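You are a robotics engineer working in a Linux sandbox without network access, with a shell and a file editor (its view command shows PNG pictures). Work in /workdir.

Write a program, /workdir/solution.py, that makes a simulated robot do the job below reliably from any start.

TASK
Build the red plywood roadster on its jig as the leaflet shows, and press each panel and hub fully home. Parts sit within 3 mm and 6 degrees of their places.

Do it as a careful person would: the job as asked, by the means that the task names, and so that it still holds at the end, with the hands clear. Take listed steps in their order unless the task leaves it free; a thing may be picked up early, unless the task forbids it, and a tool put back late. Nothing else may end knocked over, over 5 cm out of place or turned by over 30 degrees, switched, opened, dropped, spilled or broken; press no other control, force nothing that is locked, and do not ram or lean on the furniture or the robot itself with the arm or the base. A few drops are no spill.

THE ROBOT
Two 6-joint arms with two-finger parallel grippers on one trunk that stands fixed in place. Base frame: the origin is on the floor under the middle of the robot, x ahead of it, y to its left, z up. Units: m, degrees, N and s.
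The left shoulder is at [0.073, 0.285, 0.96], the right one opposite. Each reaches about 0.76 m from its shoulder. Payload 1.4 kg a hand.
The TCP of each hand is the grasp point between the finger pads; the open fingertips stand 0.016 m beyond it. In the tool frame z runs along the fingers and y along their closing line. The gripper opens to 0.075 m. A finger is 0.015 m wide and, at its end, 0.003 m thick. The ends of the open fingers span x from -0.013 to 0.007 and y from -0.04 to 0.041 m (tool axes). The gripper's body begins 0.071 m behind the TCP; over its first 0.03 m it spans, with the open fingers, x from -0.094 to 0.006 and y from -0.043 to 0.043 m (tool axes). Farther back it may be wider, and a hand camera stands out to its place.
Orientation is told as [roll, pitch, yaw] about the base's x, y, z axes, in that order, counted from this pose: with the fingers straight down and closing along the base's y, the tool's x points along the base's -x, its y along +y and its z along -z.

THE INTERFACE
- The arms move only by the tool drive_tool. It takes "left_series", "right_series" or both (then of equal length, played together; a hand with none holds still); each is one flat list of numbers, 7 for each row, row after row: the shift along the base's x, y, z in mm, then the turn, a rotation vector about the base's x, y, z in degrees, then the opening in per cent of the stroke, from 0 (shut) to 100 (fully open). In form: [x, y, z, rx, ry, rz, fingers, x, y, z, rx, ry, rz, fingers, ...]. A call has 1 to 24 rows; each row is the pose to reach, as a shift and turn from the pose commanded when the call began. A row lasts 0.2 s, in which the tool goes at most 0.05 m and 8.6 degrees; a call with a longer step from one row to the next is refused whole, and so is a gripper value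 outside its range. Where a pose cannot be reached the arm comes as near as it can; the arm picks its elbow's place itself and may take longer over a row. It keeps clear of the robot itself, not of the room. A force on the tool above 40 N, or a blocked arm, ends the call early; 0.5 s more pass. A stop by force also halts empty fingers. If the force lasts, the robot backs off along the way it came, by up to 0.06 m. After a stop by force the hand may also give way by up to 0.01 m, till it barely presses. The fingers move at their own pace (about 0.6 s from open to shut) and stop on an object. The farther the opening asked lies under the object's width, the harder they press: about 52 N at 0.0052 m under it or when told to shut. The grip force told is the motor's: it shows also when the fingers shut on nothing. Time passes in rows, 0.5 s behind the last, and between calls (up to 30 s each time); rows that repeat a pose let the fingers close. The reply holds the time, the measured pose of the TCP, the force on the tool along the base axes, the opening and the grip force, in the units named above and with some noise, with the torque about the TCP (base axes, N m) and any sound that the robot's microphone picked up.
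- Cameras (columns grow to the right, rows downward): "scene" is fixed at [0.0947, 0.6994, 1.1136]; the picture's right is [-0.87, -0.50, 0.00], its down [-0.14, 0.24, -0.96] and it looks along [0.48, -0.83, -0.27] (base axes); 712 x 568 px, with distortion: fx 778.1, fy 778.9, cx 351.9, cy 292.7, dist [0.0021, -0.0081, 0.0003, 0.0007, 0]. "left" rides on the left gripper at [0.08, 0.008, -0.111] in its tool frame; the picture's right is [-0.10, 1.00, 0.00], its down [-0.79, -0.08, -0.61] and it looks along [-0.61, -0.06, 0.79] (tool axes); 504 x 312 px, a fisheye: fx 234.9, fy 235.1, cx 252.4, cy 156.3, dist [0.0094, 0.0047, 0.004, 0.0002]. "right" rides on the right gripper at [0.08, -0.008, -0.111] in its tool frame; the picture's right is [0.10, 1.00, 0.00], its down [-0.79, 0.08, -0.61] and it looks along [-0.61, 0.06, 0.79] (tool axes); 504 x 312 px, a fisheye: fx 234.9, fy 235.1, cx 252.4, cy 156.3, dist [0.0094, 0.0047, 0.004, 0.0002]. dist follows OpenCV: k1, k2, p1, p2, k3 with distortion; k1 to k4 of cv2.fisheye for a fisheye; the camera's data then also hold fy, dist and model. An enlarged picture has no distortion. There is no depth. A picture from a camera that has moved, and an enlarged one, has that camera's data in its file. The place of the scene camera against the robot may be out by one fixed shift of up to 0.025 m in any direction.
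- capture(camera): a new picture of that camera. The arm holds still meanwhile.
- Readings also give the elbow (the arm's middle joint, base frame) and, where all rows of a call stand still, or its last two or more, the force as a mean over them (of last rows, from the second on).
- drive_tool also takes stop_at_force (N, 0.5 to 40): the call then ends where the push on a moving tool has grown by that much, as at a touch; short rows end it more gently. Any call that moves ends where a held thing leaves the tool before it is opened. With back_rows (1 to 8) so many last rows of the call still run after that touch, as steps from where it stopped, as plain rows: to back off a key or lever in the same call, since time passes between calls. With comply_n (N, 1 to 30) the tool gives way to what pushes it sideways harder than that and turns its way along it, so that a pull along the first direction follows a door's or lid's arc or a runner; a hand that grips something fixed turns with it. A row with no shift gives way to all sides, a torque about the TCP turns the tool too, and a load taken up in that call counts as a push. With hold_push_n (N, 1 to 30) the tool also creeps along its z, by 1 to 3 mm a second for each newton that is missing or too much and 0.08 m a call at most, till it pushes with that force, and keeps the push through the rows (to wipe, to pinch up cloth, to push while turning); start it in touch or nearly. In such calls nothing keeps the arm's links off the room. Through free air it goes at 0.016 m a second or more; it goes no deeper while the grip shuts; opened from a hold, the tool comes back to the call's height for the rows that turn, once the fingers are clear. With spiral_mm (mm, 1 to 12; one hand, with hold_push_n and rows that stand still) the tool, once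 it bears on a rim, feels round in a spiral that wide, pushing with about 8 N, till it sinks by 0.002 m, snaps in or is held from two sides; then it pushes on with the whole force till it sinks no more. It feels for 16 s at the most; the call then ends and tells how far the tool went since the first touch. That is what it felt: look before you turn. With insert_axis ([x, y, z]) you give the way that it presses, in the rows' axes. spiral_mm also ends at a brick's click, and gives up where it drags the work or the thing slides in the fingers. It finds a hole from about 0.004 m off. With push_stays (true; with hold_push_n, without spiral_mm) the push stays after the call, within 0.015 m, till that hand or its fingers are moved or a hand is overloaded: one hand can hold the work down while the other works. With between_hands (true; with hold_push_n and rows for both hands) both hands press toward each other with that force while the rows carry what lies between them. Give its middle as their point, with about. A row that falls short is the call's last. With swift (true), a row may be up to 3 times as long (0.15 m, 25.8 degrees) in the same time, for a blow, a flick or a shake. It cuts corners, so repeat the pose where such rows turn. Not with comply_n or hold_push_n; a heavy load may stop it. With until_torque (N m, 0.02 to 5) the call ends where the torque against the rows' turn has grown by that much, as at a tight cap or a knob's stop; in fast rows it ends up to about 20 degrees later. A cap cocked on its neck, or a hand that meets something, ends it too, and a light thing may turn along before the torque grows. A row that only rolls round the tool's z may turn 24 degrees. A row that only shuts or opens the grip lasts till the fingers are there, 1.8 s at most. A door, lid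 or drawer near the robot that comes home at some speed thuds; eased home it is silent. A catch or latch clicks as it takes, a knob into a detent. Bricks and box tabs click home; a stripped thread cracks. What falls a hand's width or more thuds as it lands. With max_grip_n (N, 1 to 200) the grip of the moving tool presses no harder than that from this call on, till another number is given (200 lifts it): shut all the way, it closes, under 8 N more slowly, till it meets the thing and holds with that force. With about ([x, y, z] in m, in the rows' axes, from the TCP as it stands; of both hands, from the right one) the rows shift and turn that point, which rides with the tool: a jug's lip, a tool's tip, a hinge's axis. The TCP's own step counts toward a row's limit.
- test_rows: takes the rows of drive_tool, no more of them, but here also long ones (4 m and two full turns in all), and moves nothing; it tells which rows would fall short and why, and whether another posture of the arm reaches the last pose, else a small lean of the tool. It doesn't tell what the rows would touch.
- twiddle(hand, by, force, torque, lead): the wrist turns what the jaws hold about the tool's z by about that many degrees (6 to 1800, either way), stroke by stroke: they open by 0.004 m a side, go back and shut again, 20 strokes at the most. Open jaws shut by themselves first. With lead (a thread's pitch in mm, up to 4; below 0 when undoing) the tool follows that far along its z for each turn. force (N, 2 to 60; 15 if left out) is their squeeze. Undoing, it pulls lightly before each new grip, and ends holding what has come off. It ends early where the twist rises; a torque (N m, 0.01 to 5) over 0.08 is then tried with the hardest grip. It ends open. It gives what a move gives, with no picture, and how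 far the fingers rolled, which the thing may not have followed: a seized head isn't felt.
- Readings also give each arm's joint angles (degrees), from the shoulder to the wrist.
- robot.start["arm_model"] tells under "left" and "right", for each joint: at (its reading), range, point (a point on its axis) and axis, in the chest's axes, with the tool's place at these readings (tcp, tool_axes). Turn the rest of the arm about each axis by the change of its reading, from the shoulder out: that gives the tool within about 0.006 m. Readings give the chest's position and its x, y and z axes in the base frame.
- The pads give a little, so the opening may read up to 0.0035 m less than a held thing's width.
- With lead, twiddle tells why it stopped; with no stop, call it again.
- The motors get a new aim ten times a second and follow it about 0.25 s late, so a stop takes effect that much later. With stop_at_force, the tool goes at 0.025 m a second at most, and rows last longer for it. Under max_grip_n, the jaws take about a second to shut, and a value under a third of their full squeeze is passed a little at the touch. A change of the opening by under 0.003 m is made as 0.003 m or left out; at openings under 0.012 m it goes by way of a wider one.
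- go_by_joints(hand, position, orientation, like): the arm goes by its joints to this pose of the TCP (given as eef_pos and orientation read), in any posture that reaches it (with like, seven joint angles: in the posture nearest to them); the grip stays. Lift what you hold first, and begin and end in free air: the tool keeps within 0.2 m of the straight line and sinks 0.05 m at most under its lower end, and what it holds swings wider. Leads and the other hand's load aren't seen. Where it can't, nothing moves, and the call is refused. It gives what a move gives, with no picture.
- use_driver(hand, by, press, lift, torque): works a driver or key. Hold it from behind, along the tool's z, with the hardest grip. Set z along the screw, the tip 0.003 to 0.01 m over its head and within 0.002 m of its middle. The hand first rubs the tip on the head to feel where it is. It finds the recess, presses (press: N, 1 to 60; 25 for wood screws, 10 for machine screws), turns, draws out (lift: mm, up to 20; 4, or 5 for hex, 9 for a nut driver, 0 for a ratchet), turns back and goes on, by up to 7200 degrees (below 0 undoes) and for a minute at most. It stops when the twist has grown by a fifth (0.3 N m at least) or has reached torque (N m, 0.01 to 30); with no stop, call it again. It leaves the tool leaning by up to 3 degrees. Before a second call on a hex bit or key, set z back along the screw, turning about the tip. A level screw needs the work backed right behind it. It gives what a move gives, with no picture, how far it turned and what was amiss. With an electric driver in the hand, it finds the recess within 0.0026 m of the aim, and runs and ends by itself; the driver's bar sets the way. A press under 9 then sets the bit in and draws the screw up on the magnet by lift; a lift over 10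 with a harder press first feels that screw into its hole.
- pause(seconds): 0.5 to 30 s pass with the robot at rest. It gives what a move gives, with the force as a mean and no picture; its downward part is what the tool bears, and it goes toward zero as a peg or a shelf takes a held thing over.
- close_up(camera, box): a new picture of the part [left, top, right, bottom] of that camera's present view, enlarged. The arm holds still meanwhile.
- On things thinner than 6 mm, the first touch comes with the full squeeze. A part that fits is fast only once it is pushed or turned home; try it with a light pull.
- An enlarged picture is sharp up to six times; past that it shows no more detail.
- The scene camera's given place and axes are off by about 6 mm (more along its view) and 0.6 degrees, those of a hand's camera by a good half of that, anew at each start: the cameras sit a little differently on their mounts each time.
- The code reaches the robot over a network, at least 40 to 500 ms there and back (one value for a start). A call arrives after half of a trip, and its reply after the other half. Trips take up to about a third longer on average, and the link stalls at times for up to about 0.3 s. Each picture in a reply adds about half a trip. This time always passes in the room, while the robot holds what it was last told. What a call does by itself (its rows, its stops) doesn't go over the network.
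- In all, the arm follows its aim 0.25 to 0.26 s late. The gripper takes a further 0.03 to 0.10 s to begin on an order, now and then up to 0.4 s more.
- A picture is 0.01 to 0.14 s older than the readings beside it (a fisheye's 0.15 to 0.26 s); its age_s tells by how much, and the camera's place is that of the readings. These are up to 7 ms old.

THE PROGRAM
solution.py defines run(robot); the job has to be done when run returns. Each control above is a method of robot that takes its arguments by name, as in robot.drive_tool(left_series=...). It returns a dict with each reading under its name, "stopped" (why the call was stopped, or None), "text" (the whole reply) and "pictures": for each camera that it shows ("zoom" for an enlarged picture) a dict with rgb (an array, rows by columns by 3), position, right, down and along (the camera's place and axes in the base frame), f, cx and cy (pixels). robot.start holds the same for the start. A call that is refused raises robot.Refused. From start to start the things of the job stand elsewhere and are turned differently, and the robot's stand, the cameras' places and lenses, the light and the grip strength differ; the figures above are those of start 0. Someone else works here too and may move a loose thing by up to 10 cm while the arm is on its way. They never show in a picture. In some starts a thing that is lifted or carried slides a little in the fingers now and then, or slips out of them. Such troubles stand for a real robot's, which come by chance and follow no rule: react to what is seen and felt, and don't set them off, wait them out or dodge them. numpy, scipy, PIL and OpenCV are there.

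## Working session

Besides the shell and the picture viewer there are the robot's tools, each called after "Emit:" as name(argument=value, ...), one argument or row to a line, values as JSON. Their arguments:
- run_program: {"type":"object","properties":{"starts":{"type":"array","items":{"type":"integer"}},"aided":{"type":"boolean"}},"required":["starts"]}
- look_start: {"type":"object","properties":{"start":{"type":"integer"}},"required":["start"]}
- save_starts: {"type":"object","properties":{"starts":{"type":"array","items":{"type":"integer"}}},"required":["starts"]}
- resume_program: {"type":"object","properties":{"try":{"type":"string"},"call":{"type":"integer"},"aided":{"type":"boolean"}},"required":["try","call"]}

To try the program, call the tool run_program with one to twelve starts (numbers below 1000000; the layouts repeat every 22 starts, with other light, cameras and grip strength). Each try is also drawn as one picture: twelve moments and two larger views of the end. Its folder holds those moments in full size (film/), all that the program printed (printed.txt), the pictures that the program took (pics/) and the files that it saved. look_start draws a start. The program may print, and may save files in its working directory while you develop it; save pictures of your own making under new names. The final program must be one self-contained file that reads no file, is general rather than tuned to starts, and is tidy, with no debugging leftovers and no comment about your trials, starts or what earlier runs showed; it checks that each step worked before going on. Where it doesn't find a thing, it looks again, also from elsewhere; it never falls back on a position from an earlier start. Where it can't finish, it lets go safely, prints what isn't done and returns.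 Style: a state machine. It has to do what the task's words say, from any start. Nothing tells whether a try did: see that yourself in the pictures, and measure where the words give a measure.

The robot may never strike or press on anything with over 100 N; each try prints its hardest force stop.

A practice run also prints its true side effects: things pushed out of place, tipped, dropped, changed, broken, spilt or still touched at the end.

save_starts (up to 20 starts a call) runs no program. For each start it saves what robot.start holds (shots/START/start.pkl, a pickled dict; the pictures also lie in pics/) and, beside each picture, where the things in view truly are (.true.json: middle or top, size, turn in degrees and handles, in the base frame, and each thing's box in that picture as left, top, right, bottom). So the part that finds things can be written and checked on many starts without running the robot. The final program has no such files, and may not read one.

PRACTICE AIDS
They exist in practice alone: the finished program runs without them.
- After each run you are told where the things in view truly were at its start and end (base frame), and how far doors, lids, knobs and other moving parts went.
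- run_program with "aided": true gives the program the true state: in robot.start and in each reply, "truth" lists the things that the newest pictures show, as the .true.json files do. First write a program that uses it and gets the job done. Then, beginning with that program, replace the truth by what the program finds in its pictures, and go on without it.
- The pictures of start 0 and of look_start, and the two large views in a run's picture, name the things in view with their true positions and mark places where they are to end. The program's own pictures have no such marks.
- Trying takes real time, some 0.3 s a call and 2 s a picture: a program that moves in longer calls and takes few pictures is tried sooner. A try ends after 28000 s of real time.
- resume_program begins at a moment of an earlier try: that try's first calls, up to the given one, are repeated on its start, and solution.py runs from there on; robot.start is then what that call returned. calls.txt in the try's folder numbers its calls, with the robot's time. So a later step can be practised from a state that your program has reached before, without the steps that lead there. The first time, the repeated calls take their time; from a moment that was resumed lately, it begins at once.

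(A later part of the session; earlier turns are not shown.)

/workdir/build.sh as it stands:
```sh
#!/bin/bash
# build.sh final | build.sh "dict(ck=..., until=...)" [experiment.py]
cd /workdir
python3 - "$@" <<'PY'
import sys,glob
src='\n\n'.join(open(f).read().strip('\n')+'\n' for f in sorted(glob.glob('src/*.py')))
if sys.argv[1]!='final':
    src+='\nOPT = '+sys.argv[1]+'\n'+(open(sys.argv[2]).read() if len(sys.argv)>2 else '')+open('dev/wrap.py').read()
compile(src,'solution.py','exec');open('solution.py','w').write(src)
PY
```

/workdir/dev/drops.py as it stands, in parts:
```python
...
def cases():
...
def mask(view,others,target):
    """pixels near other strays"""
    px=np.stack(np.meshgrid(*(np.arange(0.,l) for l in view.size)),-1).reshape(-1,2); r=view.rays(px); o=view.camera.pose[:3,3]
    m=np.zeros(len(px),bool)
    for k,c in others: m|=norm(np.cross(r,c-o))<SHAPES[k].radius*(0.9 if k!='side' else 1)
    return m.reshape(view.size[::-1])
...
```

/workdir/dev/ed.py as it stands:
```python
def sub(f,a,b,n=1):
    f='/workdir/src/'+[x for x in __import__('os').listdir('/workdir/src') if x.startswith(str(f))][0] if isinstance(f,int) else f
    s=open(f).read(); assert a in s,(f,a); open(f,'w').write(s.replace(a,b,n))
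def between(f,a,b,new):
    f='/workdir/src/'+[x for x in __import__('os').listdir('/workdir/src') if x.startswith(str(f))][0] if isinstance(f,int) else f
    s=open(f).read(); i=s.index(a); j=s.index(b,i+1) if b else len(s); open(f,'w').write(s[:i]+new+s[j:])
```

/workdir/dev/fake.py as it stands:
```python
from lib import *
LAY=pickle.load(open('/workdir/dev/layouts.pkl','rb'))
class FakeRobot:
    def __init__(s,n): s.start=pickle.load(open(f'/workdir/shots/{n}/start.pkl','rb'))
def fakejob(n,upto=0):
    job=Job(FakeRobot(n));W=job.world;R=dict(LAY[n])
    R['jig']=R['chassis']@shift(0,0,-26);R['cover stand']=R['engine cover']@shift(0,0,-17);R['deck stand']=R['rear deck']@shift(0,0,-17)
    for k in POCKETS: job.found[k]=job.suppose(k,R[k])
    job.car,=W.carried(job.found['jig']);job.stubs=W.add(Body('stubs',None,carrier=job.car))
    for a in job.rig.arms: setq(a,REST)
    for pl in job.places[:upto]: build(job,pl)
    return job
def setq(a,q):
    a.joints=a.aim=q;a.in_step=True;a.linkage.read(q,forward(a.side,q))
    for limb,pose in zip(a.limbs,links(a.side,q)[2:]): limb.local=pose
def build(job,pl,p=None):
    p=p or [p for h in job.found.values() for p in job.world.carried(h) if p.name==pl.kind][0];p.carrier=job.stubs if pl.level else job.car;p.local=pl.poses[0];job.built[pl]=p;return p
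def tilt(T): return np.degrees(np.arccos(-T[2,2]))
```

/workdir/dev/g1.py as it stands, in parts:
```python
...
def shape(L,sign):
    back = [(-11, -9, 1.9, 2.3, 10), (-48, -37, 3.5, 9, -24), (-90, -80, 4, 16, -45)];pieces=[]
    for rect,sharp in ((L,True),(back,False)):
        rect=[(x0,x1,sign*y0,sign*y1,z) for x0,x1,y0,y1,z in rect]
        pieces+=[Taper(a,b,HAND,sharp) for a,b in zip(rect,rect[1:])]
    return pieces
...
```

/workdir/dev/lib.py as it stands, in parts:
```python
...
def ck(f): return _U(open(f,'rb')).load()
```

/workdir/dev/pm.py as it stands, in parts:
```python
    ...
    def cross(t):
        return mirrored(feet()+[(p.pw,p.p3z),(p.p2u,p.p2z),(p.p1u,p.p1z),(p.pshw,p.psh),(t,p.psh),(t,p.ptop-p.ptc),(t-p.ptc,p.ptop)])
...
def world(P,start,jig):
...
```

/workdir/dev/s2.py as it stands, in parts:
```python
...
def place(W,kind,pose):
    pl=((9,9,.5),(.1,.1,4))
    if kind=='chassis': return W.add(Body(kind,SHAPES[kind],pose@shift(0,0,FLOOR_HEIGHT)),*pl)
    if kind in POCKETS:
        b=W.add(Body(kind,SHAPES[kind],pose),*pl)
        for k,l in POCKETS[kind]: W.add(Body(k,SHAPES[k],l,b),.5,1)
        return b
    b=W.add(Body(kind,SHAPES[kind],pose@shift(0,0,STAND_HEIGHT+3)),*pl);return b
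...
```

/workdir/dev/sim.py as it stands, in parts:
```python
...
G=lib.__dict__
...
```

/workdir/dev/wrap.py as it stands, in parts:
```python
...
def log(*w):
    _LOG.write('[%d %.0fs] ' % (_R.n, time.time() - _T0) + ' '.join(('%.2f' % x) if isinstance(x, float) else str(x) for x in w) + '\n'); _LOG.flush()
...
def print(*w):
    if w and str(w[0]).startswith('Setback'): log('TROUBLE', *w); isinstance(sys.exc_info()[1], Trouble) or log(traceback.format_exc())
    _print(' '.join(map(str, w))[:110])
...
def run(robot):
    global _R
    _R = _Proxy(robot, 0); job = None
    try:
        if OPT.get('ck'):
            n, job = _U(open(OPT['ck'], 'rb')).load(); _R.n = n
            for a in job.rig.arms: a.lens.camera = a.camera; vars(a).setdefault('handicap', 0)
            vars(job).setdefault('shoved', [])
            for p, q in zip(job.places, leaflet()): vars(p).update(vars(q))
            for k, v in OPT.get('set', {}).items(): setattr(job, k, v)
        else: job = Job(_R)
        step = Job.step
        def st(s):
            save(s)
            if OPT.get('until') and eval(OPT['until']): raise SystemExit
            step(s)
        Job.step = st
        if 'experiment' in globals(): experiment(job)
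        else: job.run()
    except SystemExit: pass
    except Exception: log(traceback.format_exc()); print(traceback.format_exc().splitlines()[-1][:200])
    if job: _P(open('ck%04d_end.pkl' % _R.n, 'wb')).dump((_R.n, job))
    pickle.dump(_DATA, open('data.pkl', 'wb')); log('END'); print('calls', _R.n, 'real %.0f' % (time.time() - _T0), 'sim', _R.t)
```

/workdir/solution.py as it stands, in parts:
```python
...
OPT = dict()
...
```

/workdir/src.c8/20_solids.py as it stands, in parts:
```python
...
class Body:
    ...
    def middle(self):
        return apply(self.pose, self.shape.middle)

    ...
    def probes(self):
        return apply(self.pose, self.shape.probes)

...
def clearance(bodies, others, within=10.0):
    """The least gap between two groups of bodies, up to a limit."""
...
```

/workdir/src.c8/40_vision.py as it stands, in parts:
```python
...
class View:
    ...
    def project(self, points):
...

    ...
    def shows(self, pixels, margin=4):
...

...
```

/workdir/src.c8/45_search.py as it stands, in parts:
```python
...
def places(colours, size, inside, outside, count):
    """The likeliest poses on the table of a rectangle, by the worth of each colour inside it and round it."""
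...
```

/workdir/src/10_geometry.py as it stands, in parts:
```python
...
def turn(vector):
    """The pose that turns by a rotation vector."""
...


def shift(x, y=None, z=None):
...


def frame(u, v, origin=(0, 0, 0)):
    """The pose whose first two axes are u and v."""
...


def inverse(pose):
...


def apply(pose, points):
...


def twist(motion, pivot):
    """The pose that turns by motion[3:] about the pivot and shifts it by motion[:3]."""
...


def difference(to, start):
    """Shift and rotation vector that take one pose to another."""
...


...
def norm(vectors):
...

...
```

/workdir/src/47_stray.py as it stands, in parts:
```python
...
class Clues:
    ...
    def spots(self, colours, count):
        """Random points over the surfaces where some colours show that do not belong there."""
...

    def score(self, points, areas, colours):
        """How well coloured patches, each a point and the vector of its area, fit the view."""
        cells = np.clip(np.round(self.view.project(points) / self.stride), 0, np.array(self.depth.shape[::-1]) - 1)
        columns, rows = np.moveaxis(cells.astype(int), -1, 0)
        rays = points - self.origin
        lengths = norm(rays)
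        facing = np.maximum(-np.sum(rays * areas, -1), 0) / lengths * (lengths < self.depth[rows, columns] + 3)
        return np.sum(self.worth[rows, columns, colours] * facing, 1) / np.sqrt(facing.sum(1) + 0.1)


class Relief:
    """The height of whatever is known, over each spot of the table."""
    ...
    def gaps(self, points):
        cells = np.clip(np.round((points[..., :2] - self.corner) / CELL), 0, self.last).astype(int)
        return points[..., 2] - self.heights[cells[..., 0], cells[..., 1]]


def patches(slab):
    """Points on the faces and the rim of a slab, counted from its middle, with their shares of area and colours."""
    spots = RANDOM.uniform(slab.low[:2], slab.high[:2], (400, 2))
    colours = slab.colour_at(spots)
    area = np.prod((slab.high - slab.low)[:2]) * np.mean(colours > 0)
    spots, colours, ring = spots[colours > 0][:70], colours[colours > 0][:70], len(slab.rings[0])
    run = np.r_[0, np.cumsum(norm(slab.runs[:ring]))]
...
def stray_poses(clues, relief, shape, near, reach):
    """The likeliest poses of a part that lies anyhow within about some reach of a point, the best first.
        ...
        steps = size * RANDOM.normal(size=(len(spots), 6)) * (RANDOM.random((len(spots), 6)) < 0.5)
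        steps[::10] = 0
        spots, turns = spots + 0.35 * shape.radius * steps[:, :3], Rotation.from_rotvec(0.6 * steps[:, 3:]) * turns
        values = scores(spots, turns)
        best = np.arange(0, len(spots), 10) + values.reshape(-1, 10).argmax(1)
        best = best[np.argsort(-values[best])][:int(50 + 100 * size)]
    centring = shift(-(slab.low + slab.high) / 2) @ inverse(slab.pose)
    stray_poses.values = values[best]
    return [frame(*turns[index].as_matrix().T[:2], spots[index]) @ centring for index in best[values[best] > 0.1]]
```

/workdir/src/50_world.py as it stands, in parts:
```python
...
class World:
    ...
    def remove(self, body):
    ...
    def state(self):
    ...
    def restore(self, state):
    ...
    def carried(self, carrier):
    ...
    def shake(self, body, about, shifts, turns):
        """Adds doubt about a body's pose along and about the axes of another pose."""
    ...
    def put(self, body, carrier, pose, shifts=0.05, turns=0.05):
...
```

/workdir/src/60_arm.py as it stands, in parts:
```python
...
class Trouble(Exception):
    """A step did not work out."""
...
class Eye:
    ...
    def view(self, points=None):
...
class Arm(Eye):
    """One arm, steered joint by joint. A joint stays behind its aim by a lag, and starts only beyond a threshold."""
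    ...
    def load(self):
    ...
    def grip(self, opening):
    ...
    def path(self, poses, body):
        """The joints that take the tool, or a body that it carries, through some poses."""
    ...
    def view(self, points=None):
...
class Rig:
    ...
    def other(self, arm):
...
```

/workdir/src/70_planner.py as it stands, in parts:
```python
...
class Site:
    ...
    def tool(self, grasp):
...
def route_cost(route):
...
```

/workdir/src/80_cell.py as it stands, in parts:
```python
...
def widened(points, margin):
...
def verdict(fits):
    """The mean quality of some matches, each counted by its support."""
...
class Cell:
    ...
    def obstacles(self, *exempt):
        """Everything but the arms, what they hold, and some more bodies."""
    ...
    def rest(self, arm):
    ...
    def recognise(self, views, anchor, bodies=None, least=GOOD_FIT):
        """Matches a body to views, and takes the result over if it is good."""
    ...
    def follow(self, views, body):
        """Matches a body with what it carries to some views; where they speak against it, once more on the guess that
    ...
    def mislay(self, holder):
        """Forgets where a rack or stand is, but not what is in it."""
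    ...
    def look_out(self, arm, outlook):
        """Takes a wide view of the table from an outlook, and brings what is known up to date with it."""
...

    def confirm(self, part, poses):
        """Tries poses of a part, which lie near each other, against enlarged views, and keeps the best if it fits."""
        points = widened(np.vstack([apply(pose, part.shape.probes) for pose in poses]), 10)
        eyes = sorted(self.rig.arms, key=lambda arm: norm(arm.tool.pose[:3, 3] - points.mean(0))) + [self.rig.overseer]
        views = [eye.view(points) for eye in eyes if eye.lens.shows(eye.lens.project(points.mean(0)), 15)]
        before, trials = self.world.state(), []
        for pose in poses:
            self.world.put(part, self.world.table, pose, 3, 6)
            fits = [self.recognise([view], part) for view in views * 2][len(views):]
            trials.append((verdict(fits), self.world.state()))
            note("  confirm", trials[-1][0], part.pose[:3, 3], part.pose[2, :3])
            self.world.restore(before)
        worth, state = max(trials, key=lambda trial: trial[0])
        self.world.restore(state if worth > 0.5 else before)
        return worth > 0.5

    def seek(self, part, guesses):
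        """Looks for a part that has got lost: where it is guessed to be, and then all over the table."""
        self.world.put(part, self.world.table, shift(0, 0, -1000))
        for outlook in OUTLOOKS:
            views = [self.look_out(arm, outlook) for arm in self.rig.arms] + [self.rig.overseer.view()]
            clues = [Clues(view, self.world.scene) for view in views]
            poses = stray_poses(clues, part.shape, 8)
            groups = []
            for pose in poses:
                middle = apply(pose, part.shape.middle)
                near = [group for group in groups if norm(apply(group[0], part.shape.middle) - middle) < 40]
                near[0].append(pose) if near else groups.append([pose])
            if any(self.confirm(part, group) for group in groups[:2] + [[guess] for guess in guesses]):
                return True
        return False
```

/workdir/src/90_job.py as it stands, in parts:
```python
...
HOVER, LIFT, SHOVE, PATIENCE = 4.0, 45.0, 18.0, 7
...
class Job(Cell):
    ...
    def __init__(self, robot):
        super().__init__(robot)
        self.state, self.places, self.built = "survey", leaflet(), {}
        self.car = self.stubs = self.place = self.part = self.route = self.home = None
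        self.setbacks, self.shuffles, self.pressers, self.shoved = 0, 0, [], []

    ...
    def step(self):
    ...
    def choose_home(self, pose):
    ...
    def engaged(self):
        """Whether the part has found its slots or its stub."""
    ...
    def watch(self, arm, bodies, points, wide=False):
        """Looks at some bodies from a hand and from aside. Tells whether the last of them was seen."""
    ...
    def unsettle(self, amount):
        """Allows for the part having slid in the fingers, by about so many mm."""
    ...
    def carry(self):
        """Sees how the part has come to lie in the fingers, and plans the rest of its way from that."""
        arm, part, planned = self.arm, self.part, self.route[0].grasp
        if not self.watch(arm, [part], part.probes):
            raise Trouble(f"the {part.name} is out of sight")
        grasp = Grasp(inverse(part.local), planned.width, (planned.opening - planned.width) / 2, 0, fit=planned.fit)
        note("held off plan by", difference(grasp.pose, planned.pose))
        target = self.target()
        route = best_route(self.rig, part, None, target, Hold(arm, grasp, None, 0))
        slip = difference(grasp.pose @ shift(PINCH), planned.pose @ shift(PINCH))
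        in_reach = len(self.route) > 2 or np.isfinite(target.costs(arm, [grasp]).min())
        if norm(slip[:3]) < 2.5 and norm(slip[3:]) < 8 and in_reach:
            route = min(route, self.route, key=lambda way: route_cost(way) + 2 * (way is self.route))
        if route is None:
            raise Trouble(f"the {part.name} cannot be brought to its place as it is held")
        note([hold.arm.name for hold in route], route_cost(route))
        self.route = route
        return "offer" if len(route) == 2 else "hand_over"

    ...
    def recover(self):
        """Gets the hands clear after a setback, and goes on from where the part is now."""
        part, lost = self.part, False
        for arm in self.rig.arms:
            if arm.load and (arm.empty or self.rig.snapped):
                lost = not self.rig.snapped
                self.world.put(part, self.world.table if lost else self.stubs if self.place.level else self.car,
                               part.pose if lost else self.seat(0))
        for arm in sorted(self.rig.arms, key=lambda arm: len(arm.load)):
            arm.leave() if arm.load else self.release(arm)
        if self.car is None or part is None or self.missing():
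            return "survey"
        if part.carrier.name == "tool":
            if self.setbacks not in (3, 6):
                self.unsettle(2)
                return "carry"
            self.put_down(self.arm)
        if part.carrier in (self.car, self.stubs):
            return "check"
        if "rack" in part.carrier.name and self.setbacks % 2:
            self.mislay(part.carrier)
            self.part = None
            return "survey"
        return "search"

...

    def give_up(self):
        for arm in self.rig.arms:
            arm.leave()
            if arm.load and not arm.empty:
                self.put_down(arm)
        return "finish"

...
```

View /tmp/m.png

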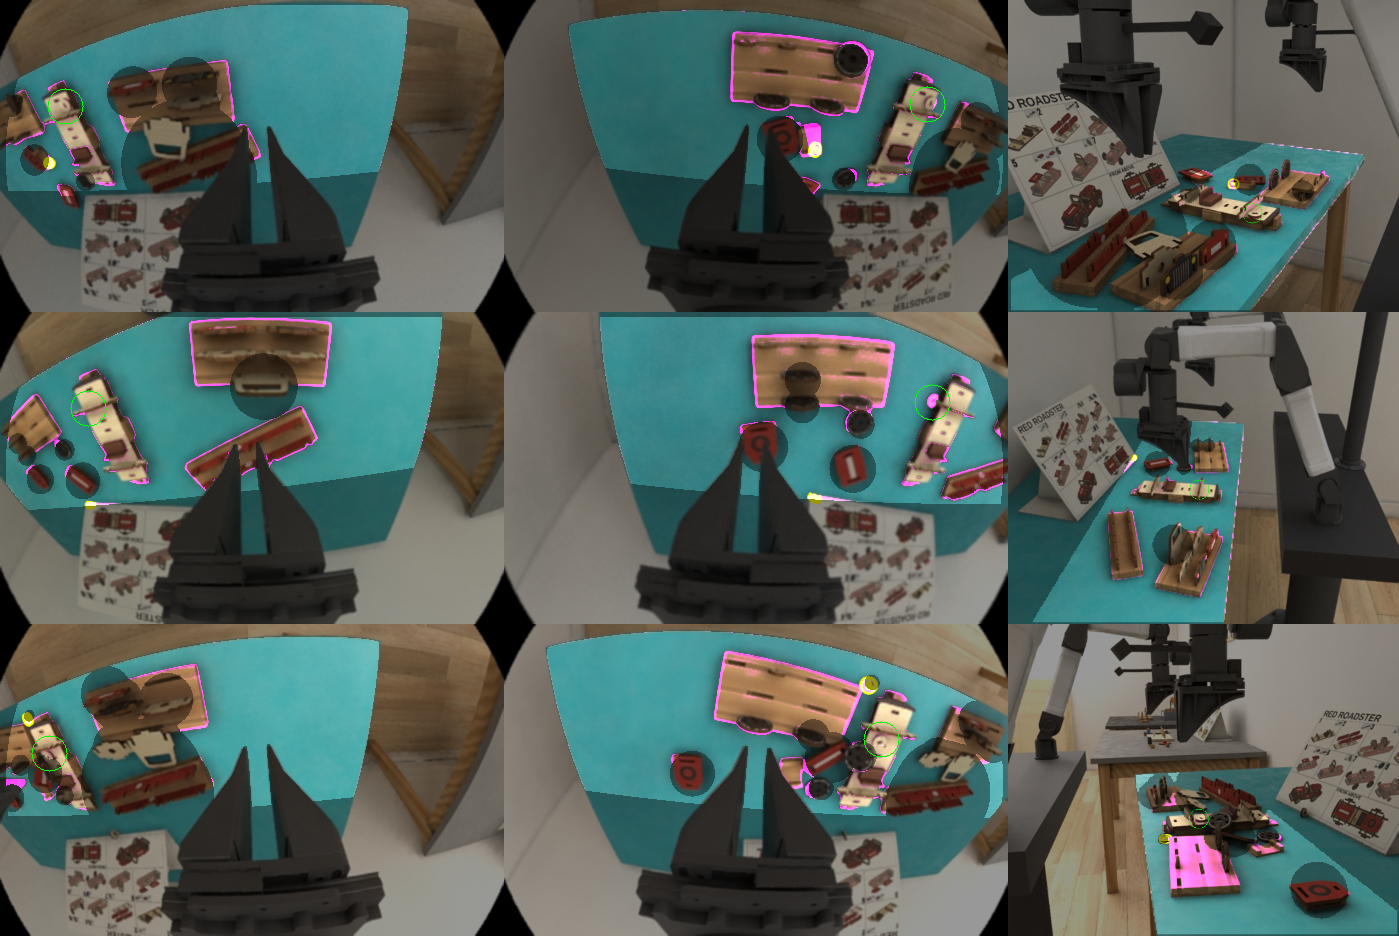

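```bash
cd /workdir/dev; cat > _e.py <<'E'
from ed import *
sub(47,'''    def score(self, points, areas, colours):''','''    def dismiss(self, spot, radius):
        self.worth[norm(np.cross(self.rays, spot - self.origin)) < radius] = 0

    def score(self, points, areas, colours):''')
sub(47,'''        return points[..., 2] - self.heights[cells[..., 0], cells[..., 1]]
''','''        return points[..., 2] - self.heights[cells[..., 0], cells[..., 1]]

    def laid(self, part):
        """The pose in which a part lies flat on what is under it."""
        normal = (part.pose @ part.shape.slabs[0].pose)[:3, 2]
        pose = twist(np.r_[0, 0, 0, np.degrees(np.cross(normal, Z)) * np.sign(normal[2])], part.middle) @ part.pose
        gaps = self.gaps(apply(pose, part.shape.probes))
        return shift(0, 0, -gaps[gaps > -4].min(initial=100)) @ pose
''')
sub(47,'''    return [frame(*turns[index].as_matrix().T[:2], spots[index]) @ centring for index in best[values[best] > 0.1]]
''','''    return [frame(*turns[index].as_matrix().T[:2], spots[index]) @ centring for index in best[values[best] > 0.1]]


def distinct(shape, poses, count):
    """The first few of some poses that differ in where they put a shape's edges."""
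    chosen, points = [], shape.probes[::1 + len(shape.probes) // 150]
    for pose in poses:
        gaps = (norm(apply(inverse(other) @ pose, points)[:, None] - shape.probes).min(1).mean() for other in chosen)
        if len(chosen) < count and all(gap > 2.5 for gap in gaps):
            chosen.append(pose)
    return chosen


def spins(part, poses):
    """Some poses of a part; of a hub, with its hole turned every way, which its outline does not tell."""
    return [pose @ turn(angle * Y) for pose in poses for angle in range(0, 180 if part.name == "hub" else 1, 20)]
''')
between(80,'    def confirm(self, part, poses):',None,'''    def close_views(self, points):
        """Enlarged views of some points, from all the cameras that have them in sight."""
        eyes = sorted(self.rig.arms, key=lambda arm: norm(arm.tool.pose[:3, 3] - points.mean(0))) + [self.rig.overseer]
        return [eye.view(points) for eye in eyes if eye.lens.shows(eye.lens.project(points.mean(0)), 15)]

    def confirm(self, part, poses, views):
        """Tries poses of a part against some views, and keeps the best if it fits."""
        before = self.world.state()
        trials = [(0.55, before)]
        for pose in poses:
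            self.world.put(part, part.carrier, pose, 3, 7)
            fits = [self.recognise([view], part) for view in views * 2][len(views):]
            support = sum(fit.support for fit in fits)
            trials.append((verdict(fits) * support / (support + 10), self.world.state()))
            note("  confirm", trials[-1][0], round(support), part.middle, part.pose[2, :3])
            self.world.restore(before)
        best = max(trials, key=lambda trial: trial[0])[1]
        self.world.restore(best)
        return best is not before

    def seek(self, part, near):
        """Looks all over the table for a part that has got lost near some point, from as many outlooks as it takes."""
        far, radius = max(650, self.found["jig"].pose[0, 3] + 170), part.shape.radius
        for outlook in OUTLOOKS:
            views = [self.look_out(arm, outlook) for arm in self.rig.arms] + [self.rig.overseer.view()]
            clues, relief = [Clues(view, self.world.scene, far) for view in views], Relief(self.obstacles())
            for _ in range(4):
                for rough in stray_poses(clues, relief, part.shape, near, 250)[:1]:
                    spot = apply(rough, part.shape.middle)
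                    views = self.close_views(widened(spot[None], radius + 25))
                    closer = [Clues(view, self.world.scene, far) for view in views]
                    poses = stray_poses(closer, relief, part.shape, spot, radius + 15) if views else []
                    note("  spot", spot, len(poses))
                    if self.confirm(part, spins(part, distinct(part.shape, poses, 2 if radius < 20 else 6)), views):
                        return self.lay(part, relief.laid(part))
                    for clue in clues:
                        clue.dismiss(spot, min(radius + 6, 40))
        raise Trouble(f"the {part.name} is nowhere to be seen")

    def lay(self, part, flat):
        """Takes a part to lie flat if it is seen nearly so."""
        off = difference(flat @ shift(part.shape.middle), part.pose @ shift(part.shape.middle))
        note("  lay", off)
        if norm(off[:3]) < 3 and norm(off[3:]) < 3 + 60 / part.shape.radius:
            self.world.put(part, self.world.table, flat)
            self.world.shake(part, shift(part.middle), (3, 3, 0.2), (0.3, 0.3, 4))
''')
between(90,'''        if part.carrier in (self.car, self.stubs):
            return "check"''','    def give_up(self):','''        return "check" if part.carrier in (self.car, self.stubs) else "search"

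    def search(self):
        """Finds a part that has slipped, fallen or been moved, alone or with its rack."""
        part, holder, last, near = self.part, self.part.carrier, self.part.pose, self.part.middle
        for arm in self.rig.arms:
            arm.grip(0)
            if not arm.empty and self.route and arm is self.arm:
                self.world.put(part, arm.tool, arm.tool.pose @ inverse(self.route[0].grasp.pose))
                self.unsettle(3)
                return "carry"
        views = [self.look_out(arm, OUTLOOKS[0]) for arm in self.rig.arms]
        if not self.confirm(part, [last], self.close_views(widened(part.probes, 15))):
            self.world.put(part, self.world.table, shift(0, 0, -1000))
            if "rack" in holder.name and not any(self.follow([view], holder) for view in views):
                self.world.put(part, holder, last)
                self.mislay(holder)
                self.part = None
                return "survey"
            self.seek(part, near)
            self.strays.append(part)
        self.choose_home(part.pose)
        if self.engaged():
            self.world.put(part, self.stubs if self.place.level else self.car, part.pose, 1, 2)
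            return "regrasp"
        if part.carrier in (self.car, self.stubs):
            self.world.put(part, self.world.table, part.pose, 1, 2)
        return "choose"

''')
sub(90,"self.setbacks, self.shuffles, self.pressers, self.shoved = 0, 0, [], []","self.setbacks, self.shuffles, self.pressers, self.shoved, self.strays = 0, 0, [], [], []")
sub(90,'''        if not self.watch(arm, [part], part.probes):
            raise Trouble(f"the {part.name} is out of sight")
        grasp =''','''        if part in self.strays and part.name == "hub":
            self.confirm(part, spins(part, [part.pose]), self.close_views(widened(part.probes, 8)))
        if not self.watch(arm, [part], part.probes):
            raise Trouble(f"the {part.name} is out of sight")
        grasp =''')
sub('/workdir/dev/wrap.py',"vars(job).setdefault('shoved', [])","vars(job).setdefault('shoved', []); vars(job).setdefault('strays', [])")
E
python3 _e.py; cat > h5.py <<'E'
from drops import *
cs=cases(); sel=[int(a) for a in sys.argv[1:]] or range(len(cs)); res=[]; out={}
V=os.environ.get('V')
def note(*w): V and print(*w)
_C=Clues
for i in sel:
    fn,kind,c,t,others=cs[i]
    job,views,part,last,truth=ck(fn); t0=time.time(); job.strays=[]
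    class Clues(_C):
        def __init__(s,*a):
            _C.__init__(s,*a); m=mask(s.view,others,c)&~mask(s.view,[(kind,c)],c); s.worth[m[::s.stride,::s.stride]]*=0
    OUTLOOKS=[0]; job.look_out=lambda arm,o:views[job.rig.arms.index(arm)]; job.rig.overseer.view=lambda p=None:views[2]
    job.close_views=lambda p:[v for v in views if v.shows(v.project(p.mean(0)),15)]
    try: job.seek(part,apply(last,part.shape.middle)); d=norm(part.middle-c)
    except Trouble: d=999
    n=abs((part.pose@part.shape.slabs[0].pose)[2,2]); res.append(d<16)
    if d<16: out[i]=part.pose
    print(i,kind[:6],c.round(),'t',t['tilt'],'d %.0f z %.1f lean %.0f'%(d,part.middle[2],np.degrees(np.arccos(n))),'%.0fs'%(time.time()-t0),flush=True)
print(sum(res),'of',len(res)); pickle.dump(out,open('/tmp/found%d.pkl'%sel[0],'wb'))
E
(OMP_NUM_THREADS=1 python3 h5.py $(seq 0 28) > /tmp/a.txt 2>&1 &  OMP_NUM_THREADS=1 python3 h5.py $(seq 29 56) > /tmp/b.txt 2>&1; wait); cat /tmp/a.txt /tmp/b.txt
```

```text
Still running in the background as job /tmp/bash_jobs.1000/567cadbb4165 (pid 10062).
```

```bash
sleep 45; cat /tmp/a.txt /tmp/b.txt
```

```text
0 rear d [ 547. -288.  743.] t 0 d 8 z 743.0 lean 0 10s
1 side [580. 188. 767.] t 0 d 2 z 766.2 lean 90 10s
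2 wheel [ 372. -207.  769.] t 158 d 999 z -1000.0 lean 90 140s
3 hub [ 373. -186.  760.] t 90 d 196 z 740.7 lean 26 26s
4 tailbo [420. 140. 776.] t 4 d 5 z 774.1 lean 87 23s
/workdir/dev/h5.py:18: RuntimeWarning: invalid value encountered in arccos
  print(i,kind[:6],c.round(),'t',t['tilt'],'d %.0f z %.1f lean %.0f'%(d,part.middle[2],np.degrees(np.arccos(n))),'%.0fs'%(time.time()-t0),flush=True)
5 windsc [531. 163. 755.] t 90 d 11 z 761.3 lean nan 9s
6 hub [418. -26. 769.] t 180 d 999 z -1000.0 lean 90 190s
7 engine [ 551. -215.  755.] t 166 d 5 z 754.3 lean 14 8s
8 radiat [379.  86. 754.] t 109 d 7 z 753.7 lean 21 9s
9 wheel [ 499. -208.  751.] t 18 d 999 z -1000.0 lean 90 148s
10 wall [501.  28. 770.] t 16 d 8 z 770.0 lean 90 31s
29 windsc [447. 326. 761.] t 84 d 8 z 755.1 lean 11 7s
30 engine [476. -27. 743.] t 0 d 6 z 743.0 lean 0 17s
31 radiat [355. 192. 743.] t 90 d 2 z 743.0 lean 0 25s
32 hub [ 356. -192.  743.] t 0 d 3 z 743.0 lean 0 9s
33 wheel [ 413. -284.  780.] t 54 d 999 z -1000.0 lean 90 102s
34 side [539.  89. 743.] t 90 d 6 z 743.0 lean 0 9s
35 engine [ 449. -171.  743.] t 0 d 6 z 743.0 lean 0 9s
36 radiat [382.  65. 787.] t 0 d 999 z -976.5 lean 90 162s
37 wheel [ 484. -216.  747.] t 172 d 999 z -1000.0 lean 90 155s
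38 windsc [492.  71. 748.] t 89 d 7 z 753.5 lean 7 9s
39 wall [448.  -4. 743.] t 90 d 0 z 743.0 lean 0 18s
```

```bash
kill -- -$(cat /tmp/bash_jobs.1000/567cadbb4165/pid); cd /workdir/dev; cat sim.py | head -70
```

```text
# kinematic dry run of the whole job (no physics, no vision)
from fake import *
import lib, traceback
G=lib.__dict__
V=int(os.environ.get('V',0))
def rep(*w):
    s=' '.join(map(str,w))
    if V or (w[0]=='  travel' and (w[2]>4 or w[3]<1.5)) or w[0]=='== shove' or (w[0]=='==' and (w[2]>9 or len(w[3])>2)): print('   ',JOB.place.name if JOB.place else '',JOB.state,'|',s[:110])
G['note']=rep;Arm.synchronise=lambda s:None
def glide(s,path): setq(s,np.array(path[-1]))
def send(s,aims,**k): setq(s,np.array(aims[-1]))
def grip(s,o):
    s.opening=o;s.width=o if o>0 else JOB._w-.6;s.hand.spread(s.width)
Arm.glide=glide;Arm.send=send;Arm.grip=grip;Arm.nudge=lambda s,st:setq(s,s.joints+st);Arm.relax=lambda s:None
Arm.bearing=lambda s,poses,force,body=None,tolerance=None:list(s.path(poses,body))
def can(s,a): s.rig.snapped|=JOB.state=='press';return True
Arm.can_aim=can;Arm.view=Eye.view=lambda s,p=None:None
def rec(s,*a,**k): f=Fit(1,100);f.good=True;return f
Cell.recognise=rec
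_take=Job.take
def take(s,hold,*a,**k): s._w=hold.grasp.width;_take(s,hold,*a,**k)
Job.take=take
def perturb(job,n):
    if not os.environ.get('PERT'): return
    r=np.random.default_rng(n+int(os.environ['PERT']))
    for a in job.rig.arms:
        a.linkage.offsets=r.normal(0,(.7,.7,.7,1.4,1.4,1.4));a.stand.local=shift(r.normal(0,(4,3,2)))@twist(np.r_[0,0,0,r.normal(0,.4,3)],SHOULDER*(1,a.side,1));setq(a,REST)
for n in map(int,sys.argv[1:]):
    JOB=job=fakejob(n);perturb(job,n);job.state='choose';t=time.time();print('layout',n,job.car.pose[:2,3].round(),flush=True)
    try: job.run()
    except Exception: print(job.place.name,job.state,traceback.format_exc().splitlines()[-3:])
    print('    %.0fs'%(time.time()-t),flush=True)
```

```bash
cd /workdir/dev; sed -i 's/^for n in map(int,sys.argv\[1:\]):/for n in map(int,sys.argv[1:]) if __name__=="__main__" else ():/' sim.py; cat > h6.py <<'E'
import sim
from sim import *
sim.G['note']=lambda *w: sim.V and print('   ',*w)
seed=int(sys.argv[1]); r=np.random.default_rng(seed)
for k in map(int,sys.argv[2:]):
    n=int(r.integers(22)); up=k>=100; k%=100
    job=sim.JOB=fakejob(n,k); pl=job.places[k]
    part=[p for h in job.found.values() for p in job.world.carried(h) if p.name==pl.kind][0]
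    job.world.put(part,job.world.table,shift(0,0,-1000)); slab=part.shape.slabs[0]
    while True:
        R=turn(r.uniform(0,360)*Z)@turn((90 if up else 180*r.integers(2))*X)@turn(r.uniform(0,360)*Z)@inverse(slab.pose)
        P=shift(r.uniform(340,620),r.uniform(-300,300),0)@R@shift(-part.shape.middle); P[2,3]+=740-apply(P,part.shape.probes)[:,2].min()
        part.pose=P; gap=clearance([part],job.obstacles(part)[1:],60)
        if gap>1: break
    job.state='choose'; t=time.time(); states=[]; job.shoved=list(job.found.values())*2
    print(n,pl.name,'up' if up else '',part.middle[:2].round(),'gap %.0f'%gap,end=' ',flush=True)
    try:
        while pl not in job.built and len(states)<25:
            s=job.state; job.state=getattr(job,s)()
            states.append(s if s!='choose' else 'choose%s(%.0f)'%(''.join(h.arm.name[0] for h in job.route),route_cost(job.route)))
    except Trouble as e: states.append('TROUBLE '+str(e))
    print(' '.join(s for s in states if s not in('pick','carry','insert','press','let_go','check')),'%.0fs'%(time.time()-t),flush=True)
E
(OMP_NUM_THREADS=1 timeout 550 python3 h6.py 1 0 2 4 6 8 9 13 113 109 1 3 5 7 11 15 > /tmp/a.txt 2>&1 &  OMP_NUM_THREADS=1 timeout 550 python3 h6.py 2 16 12 8 7 6 5 3 0 114 110 14 10 2 1 > /tmp/b.txt 2>&1; wait); cat /tmp/a.txt /tmp/b.txt
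```

```text
10 left side  [341. -80.] gap 2 chooselrr(15) hand_over offer 8s
3 rear wall  [ 516. -182.] gap 9 chooserll(26) hand_over offer 4s
21 tailboard  [ 573. -269.] gap 8 chooserlrr(35) hand_over hand_over offer 7s
10 rear deck  [609.  88.] gap 10 chooselrll(32) hand_over hand_over offer 9s
6 windscreen  [399. 295.] gap 2 chooselrr(18) hand_over offer 4s
0 rear left wheel  [ 384. -134.] gap 3 chooserll(14) hand_over offer 7s
8 rear left hub  [520.  37.] gap 9 chooselrr(31) hand_over offer 9s
10 rear left hub up [369. -64.] gap 21 chooserll(23) hand_over offer 10s
10 rear left wheel up [ 610. -142.] gap 20 chooserll(18) hand_over offer 5s
3 right side  [507.  -1.] gap 5 chooserll(15) hand_over offer regrasp 9s
5 front wall  [610. 295.] gap 7 chooselrll(26) hand_over hand_over offer 6s
7 radiator  [593. 129.] gap 8 chooselrll(32) hand_over hand_over offer 7s
18 engine cover  [518. -86.] gap 15 TROUBLE the engine cover is out of reach 1s
18 front left wheel  [ 361. -259.] gap 45 chooserll(13) hand_over offer 5s
3 front left hub  [376.  15.] gap 16 chooserll(25) hand_over offer 8s
18 front right hub  [366.  60.] gap 46 chooselrll(53) hand_over offer square_up 10s
17 front right wheel  [527. -46.] gap 17 chooserll(18) hand_over offer 4s
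3 windscreen  [ 534. -236.] gap 23 chooserll(17) hand_over offer 4s
20 engine cover  [343. 196.] gap 13 chooserlrr(29) hand_over hand_over offer 8s
0 rear deck  [ 540. -184.] gap 25 chooserlrr(26) hand_over hand_over offer 8s
19 radiator  [341. 244.] gap 60 chooserlrr(27) hand_over hand_over offer 9s
6 front wall  [364. -18.] gap 14 chooselrr(21) hand_over offer 7s
7 left side  [ 390. -116.] gap 7 chooselrr(14) hand_over offer 8s
5 rear right hub up [ 356. -126.] gap 14 chooserlrr(47) hand_over hand_over offer 14s
4 rear right wheel up [430. 167.] gap 4 choosell(5) offer 2s
7 rear right hub  [354.  13.] gap 57 chooserr(10) offer 2s
7 rear right wheel  [ 590. -119.] gap 3 chooserlrr(30) hand_over hand_over offer 9s
9 rear wall  [532. -72.] gap 11 chooserll(21) hand_over offer 5s
4 right side  [427. -28.] gap 35 chooserll(13) hand_over offer 8s
```

```bash
cd /workdir/dev; cat > _e.py <<'E'
from ed import *
sub(47,'range(0, 180 if part.name == "hub" else 1, 20)','range(0, 180 if part.name == "hub" else 1, 30)')
sub(80,'''            fits = [self.recognise([view], part) for view in views * 2][len(views):]
''','''            fits = [self.recognise([view], part) for view in views]
            if any(fit.good for fit in fits):
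                fits = [self.recognise([view], part) for view in views]
''')
sub(80,'''                        return self.lay(part, relief.laid(part))
''','''                        self.lay(part, relief.laid(part))
                        return True
''')
sub(80,'''        raise Trouble(f"the {part.name} is nowhere to be seen")
''','''        return False
''')
sub(90,'''            self.seek(part, near)
''','''            if not self.seek(part, near):
                part.pose, self.setbacks = last, self.setbacks + PATIENCE // 2
                raise Trouble(f"the {part.name} is nowhere to be seen")
''')
E
python3 _e.py; cat > exp_inj.py <<'E'
_DR = np.random.default_rng()
def drop_glide(arm):
    """the next glide opens the fingers on its way"""
    def glide(path):
        del arm.glide
        k = min(int(len(path) * _DR.uniform(0.1, 0.9)) + 1, 18)
        real = arm.rows
        def rows(aims):
            r = real(aims); key = arm.name + '_series'; a = np.reshape(r[key], (-1, 7))
            if len(aims) > k: a[max(k - 1, 0):, 6] = min(100, (arm.width + 8) / .75); a = a[:k + 5]
            return {key: a.ravel().tolist()}
        arm.rows = rows
        try: Arm.glide(arm, path[:max(k + 2, 2)])
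        except Trouble: pass
        finally: del arm.rows
        for a in arm.rig.arms: a.aim, a.in_step = a.joints, False
        log('DROPPED', arm.load[0].name, arm.load[0].middle)
        arm.grip(0)
        raise Trouble('dropped on purpose, still held?')
    arm.glide = glide

def experiment(job):
    todo = set(OPT.get('drops') or [int(_DR.choice(g)) for g in ([0, 1, 2, 3, 4], [5, 6, 7, 8], [9, 10, 11, 12], [13, 14, 15, 16])])
    log('DROPS', todo)
    while job.state:
        k = job.places.index(job.place) if job.place else -1
        if job.state in ('offer', 'hand_over') and k in todo:
            todo.remove(k); job.rest(job.rig.other(job.arm)); drop_glide(job.arm)
        if job.state == 'give_up' and job.place and job.car:
            log('SKIP', job.place.name); job.step()
            if job.part in job.world.bodies and job.part.carrier not in (job.car, job.stubs): job.world.remove(job.part)
            job.built[job.place] = None; job.state = 'choose'
        job.step()
        for a in job.rig.arms: vars(a).pop('glide', None)
E
cd ..; cat dev/sum.sh; ./build.sh "dict()" dev/exp_inj.py; rm -f runs/039_start*/ck*.pkl
```

```text
#!/bin/bash
# compact summary of runs: pushes per part, troubles
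for r in "$@"; do echo "## $r"; python3 - $r <<'P'
import sys,re
out='';
for l in open(sys.argv[1]+'/log.txt'):
    if not l.strip(): continue
    n=l.split()[0][1:];b=l.split('] ',1)[-1].strip()
    if b.startswith('== push '): w=b.split();out+=' %s%s'%(w[2],'*' if w[3]=='True' else '') if w[3]=='True' else '.'
    elif re.match(r"== [a-z ]+ [\d.]+ \[",b) and 'hub' not in b.split()[2:3] and not b.startswith(('== hold','== press')): out+='\n%5s %s %s'%(n,re.match(r"== ([a-z ]+) [\d.]+",b).group(0)[3:],''.join(x[0] for x in re.findall(r"'(\w+)'",b)))
    elif b.startswith('swept'): out+='~'
    elif b.startswith('chamfer'): out+='^'
    elif b.startswith('spun'): v=re.findall(r'\[(.*?)\]',b);out+=' spun%.0f%+.0f'%(float(v[0].split()[4]),float(v[1].split()[4]))
    elif b.startswith('== again'): out+=' [again '+b.split()[2][0]+']'
    elif b.startswith('== final'): m=re.search(r'(True|False) (True|False) (.*)',b); out+=' =>'+('' if m.group(1)=='True' else 'UNSEEN')+re.sub(r'\s+',' ',m.group(3))
    elif b.startswith('TROUBLE') or 'Error' in b or 'Trouble:' in b: out+='\n      !! %s %s\n'%(n,b[:130])
    elif b.startswith('!!') and 'thud' in b: out+=' THUD@'+n
print(out.strip('\n'))
P
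done
```

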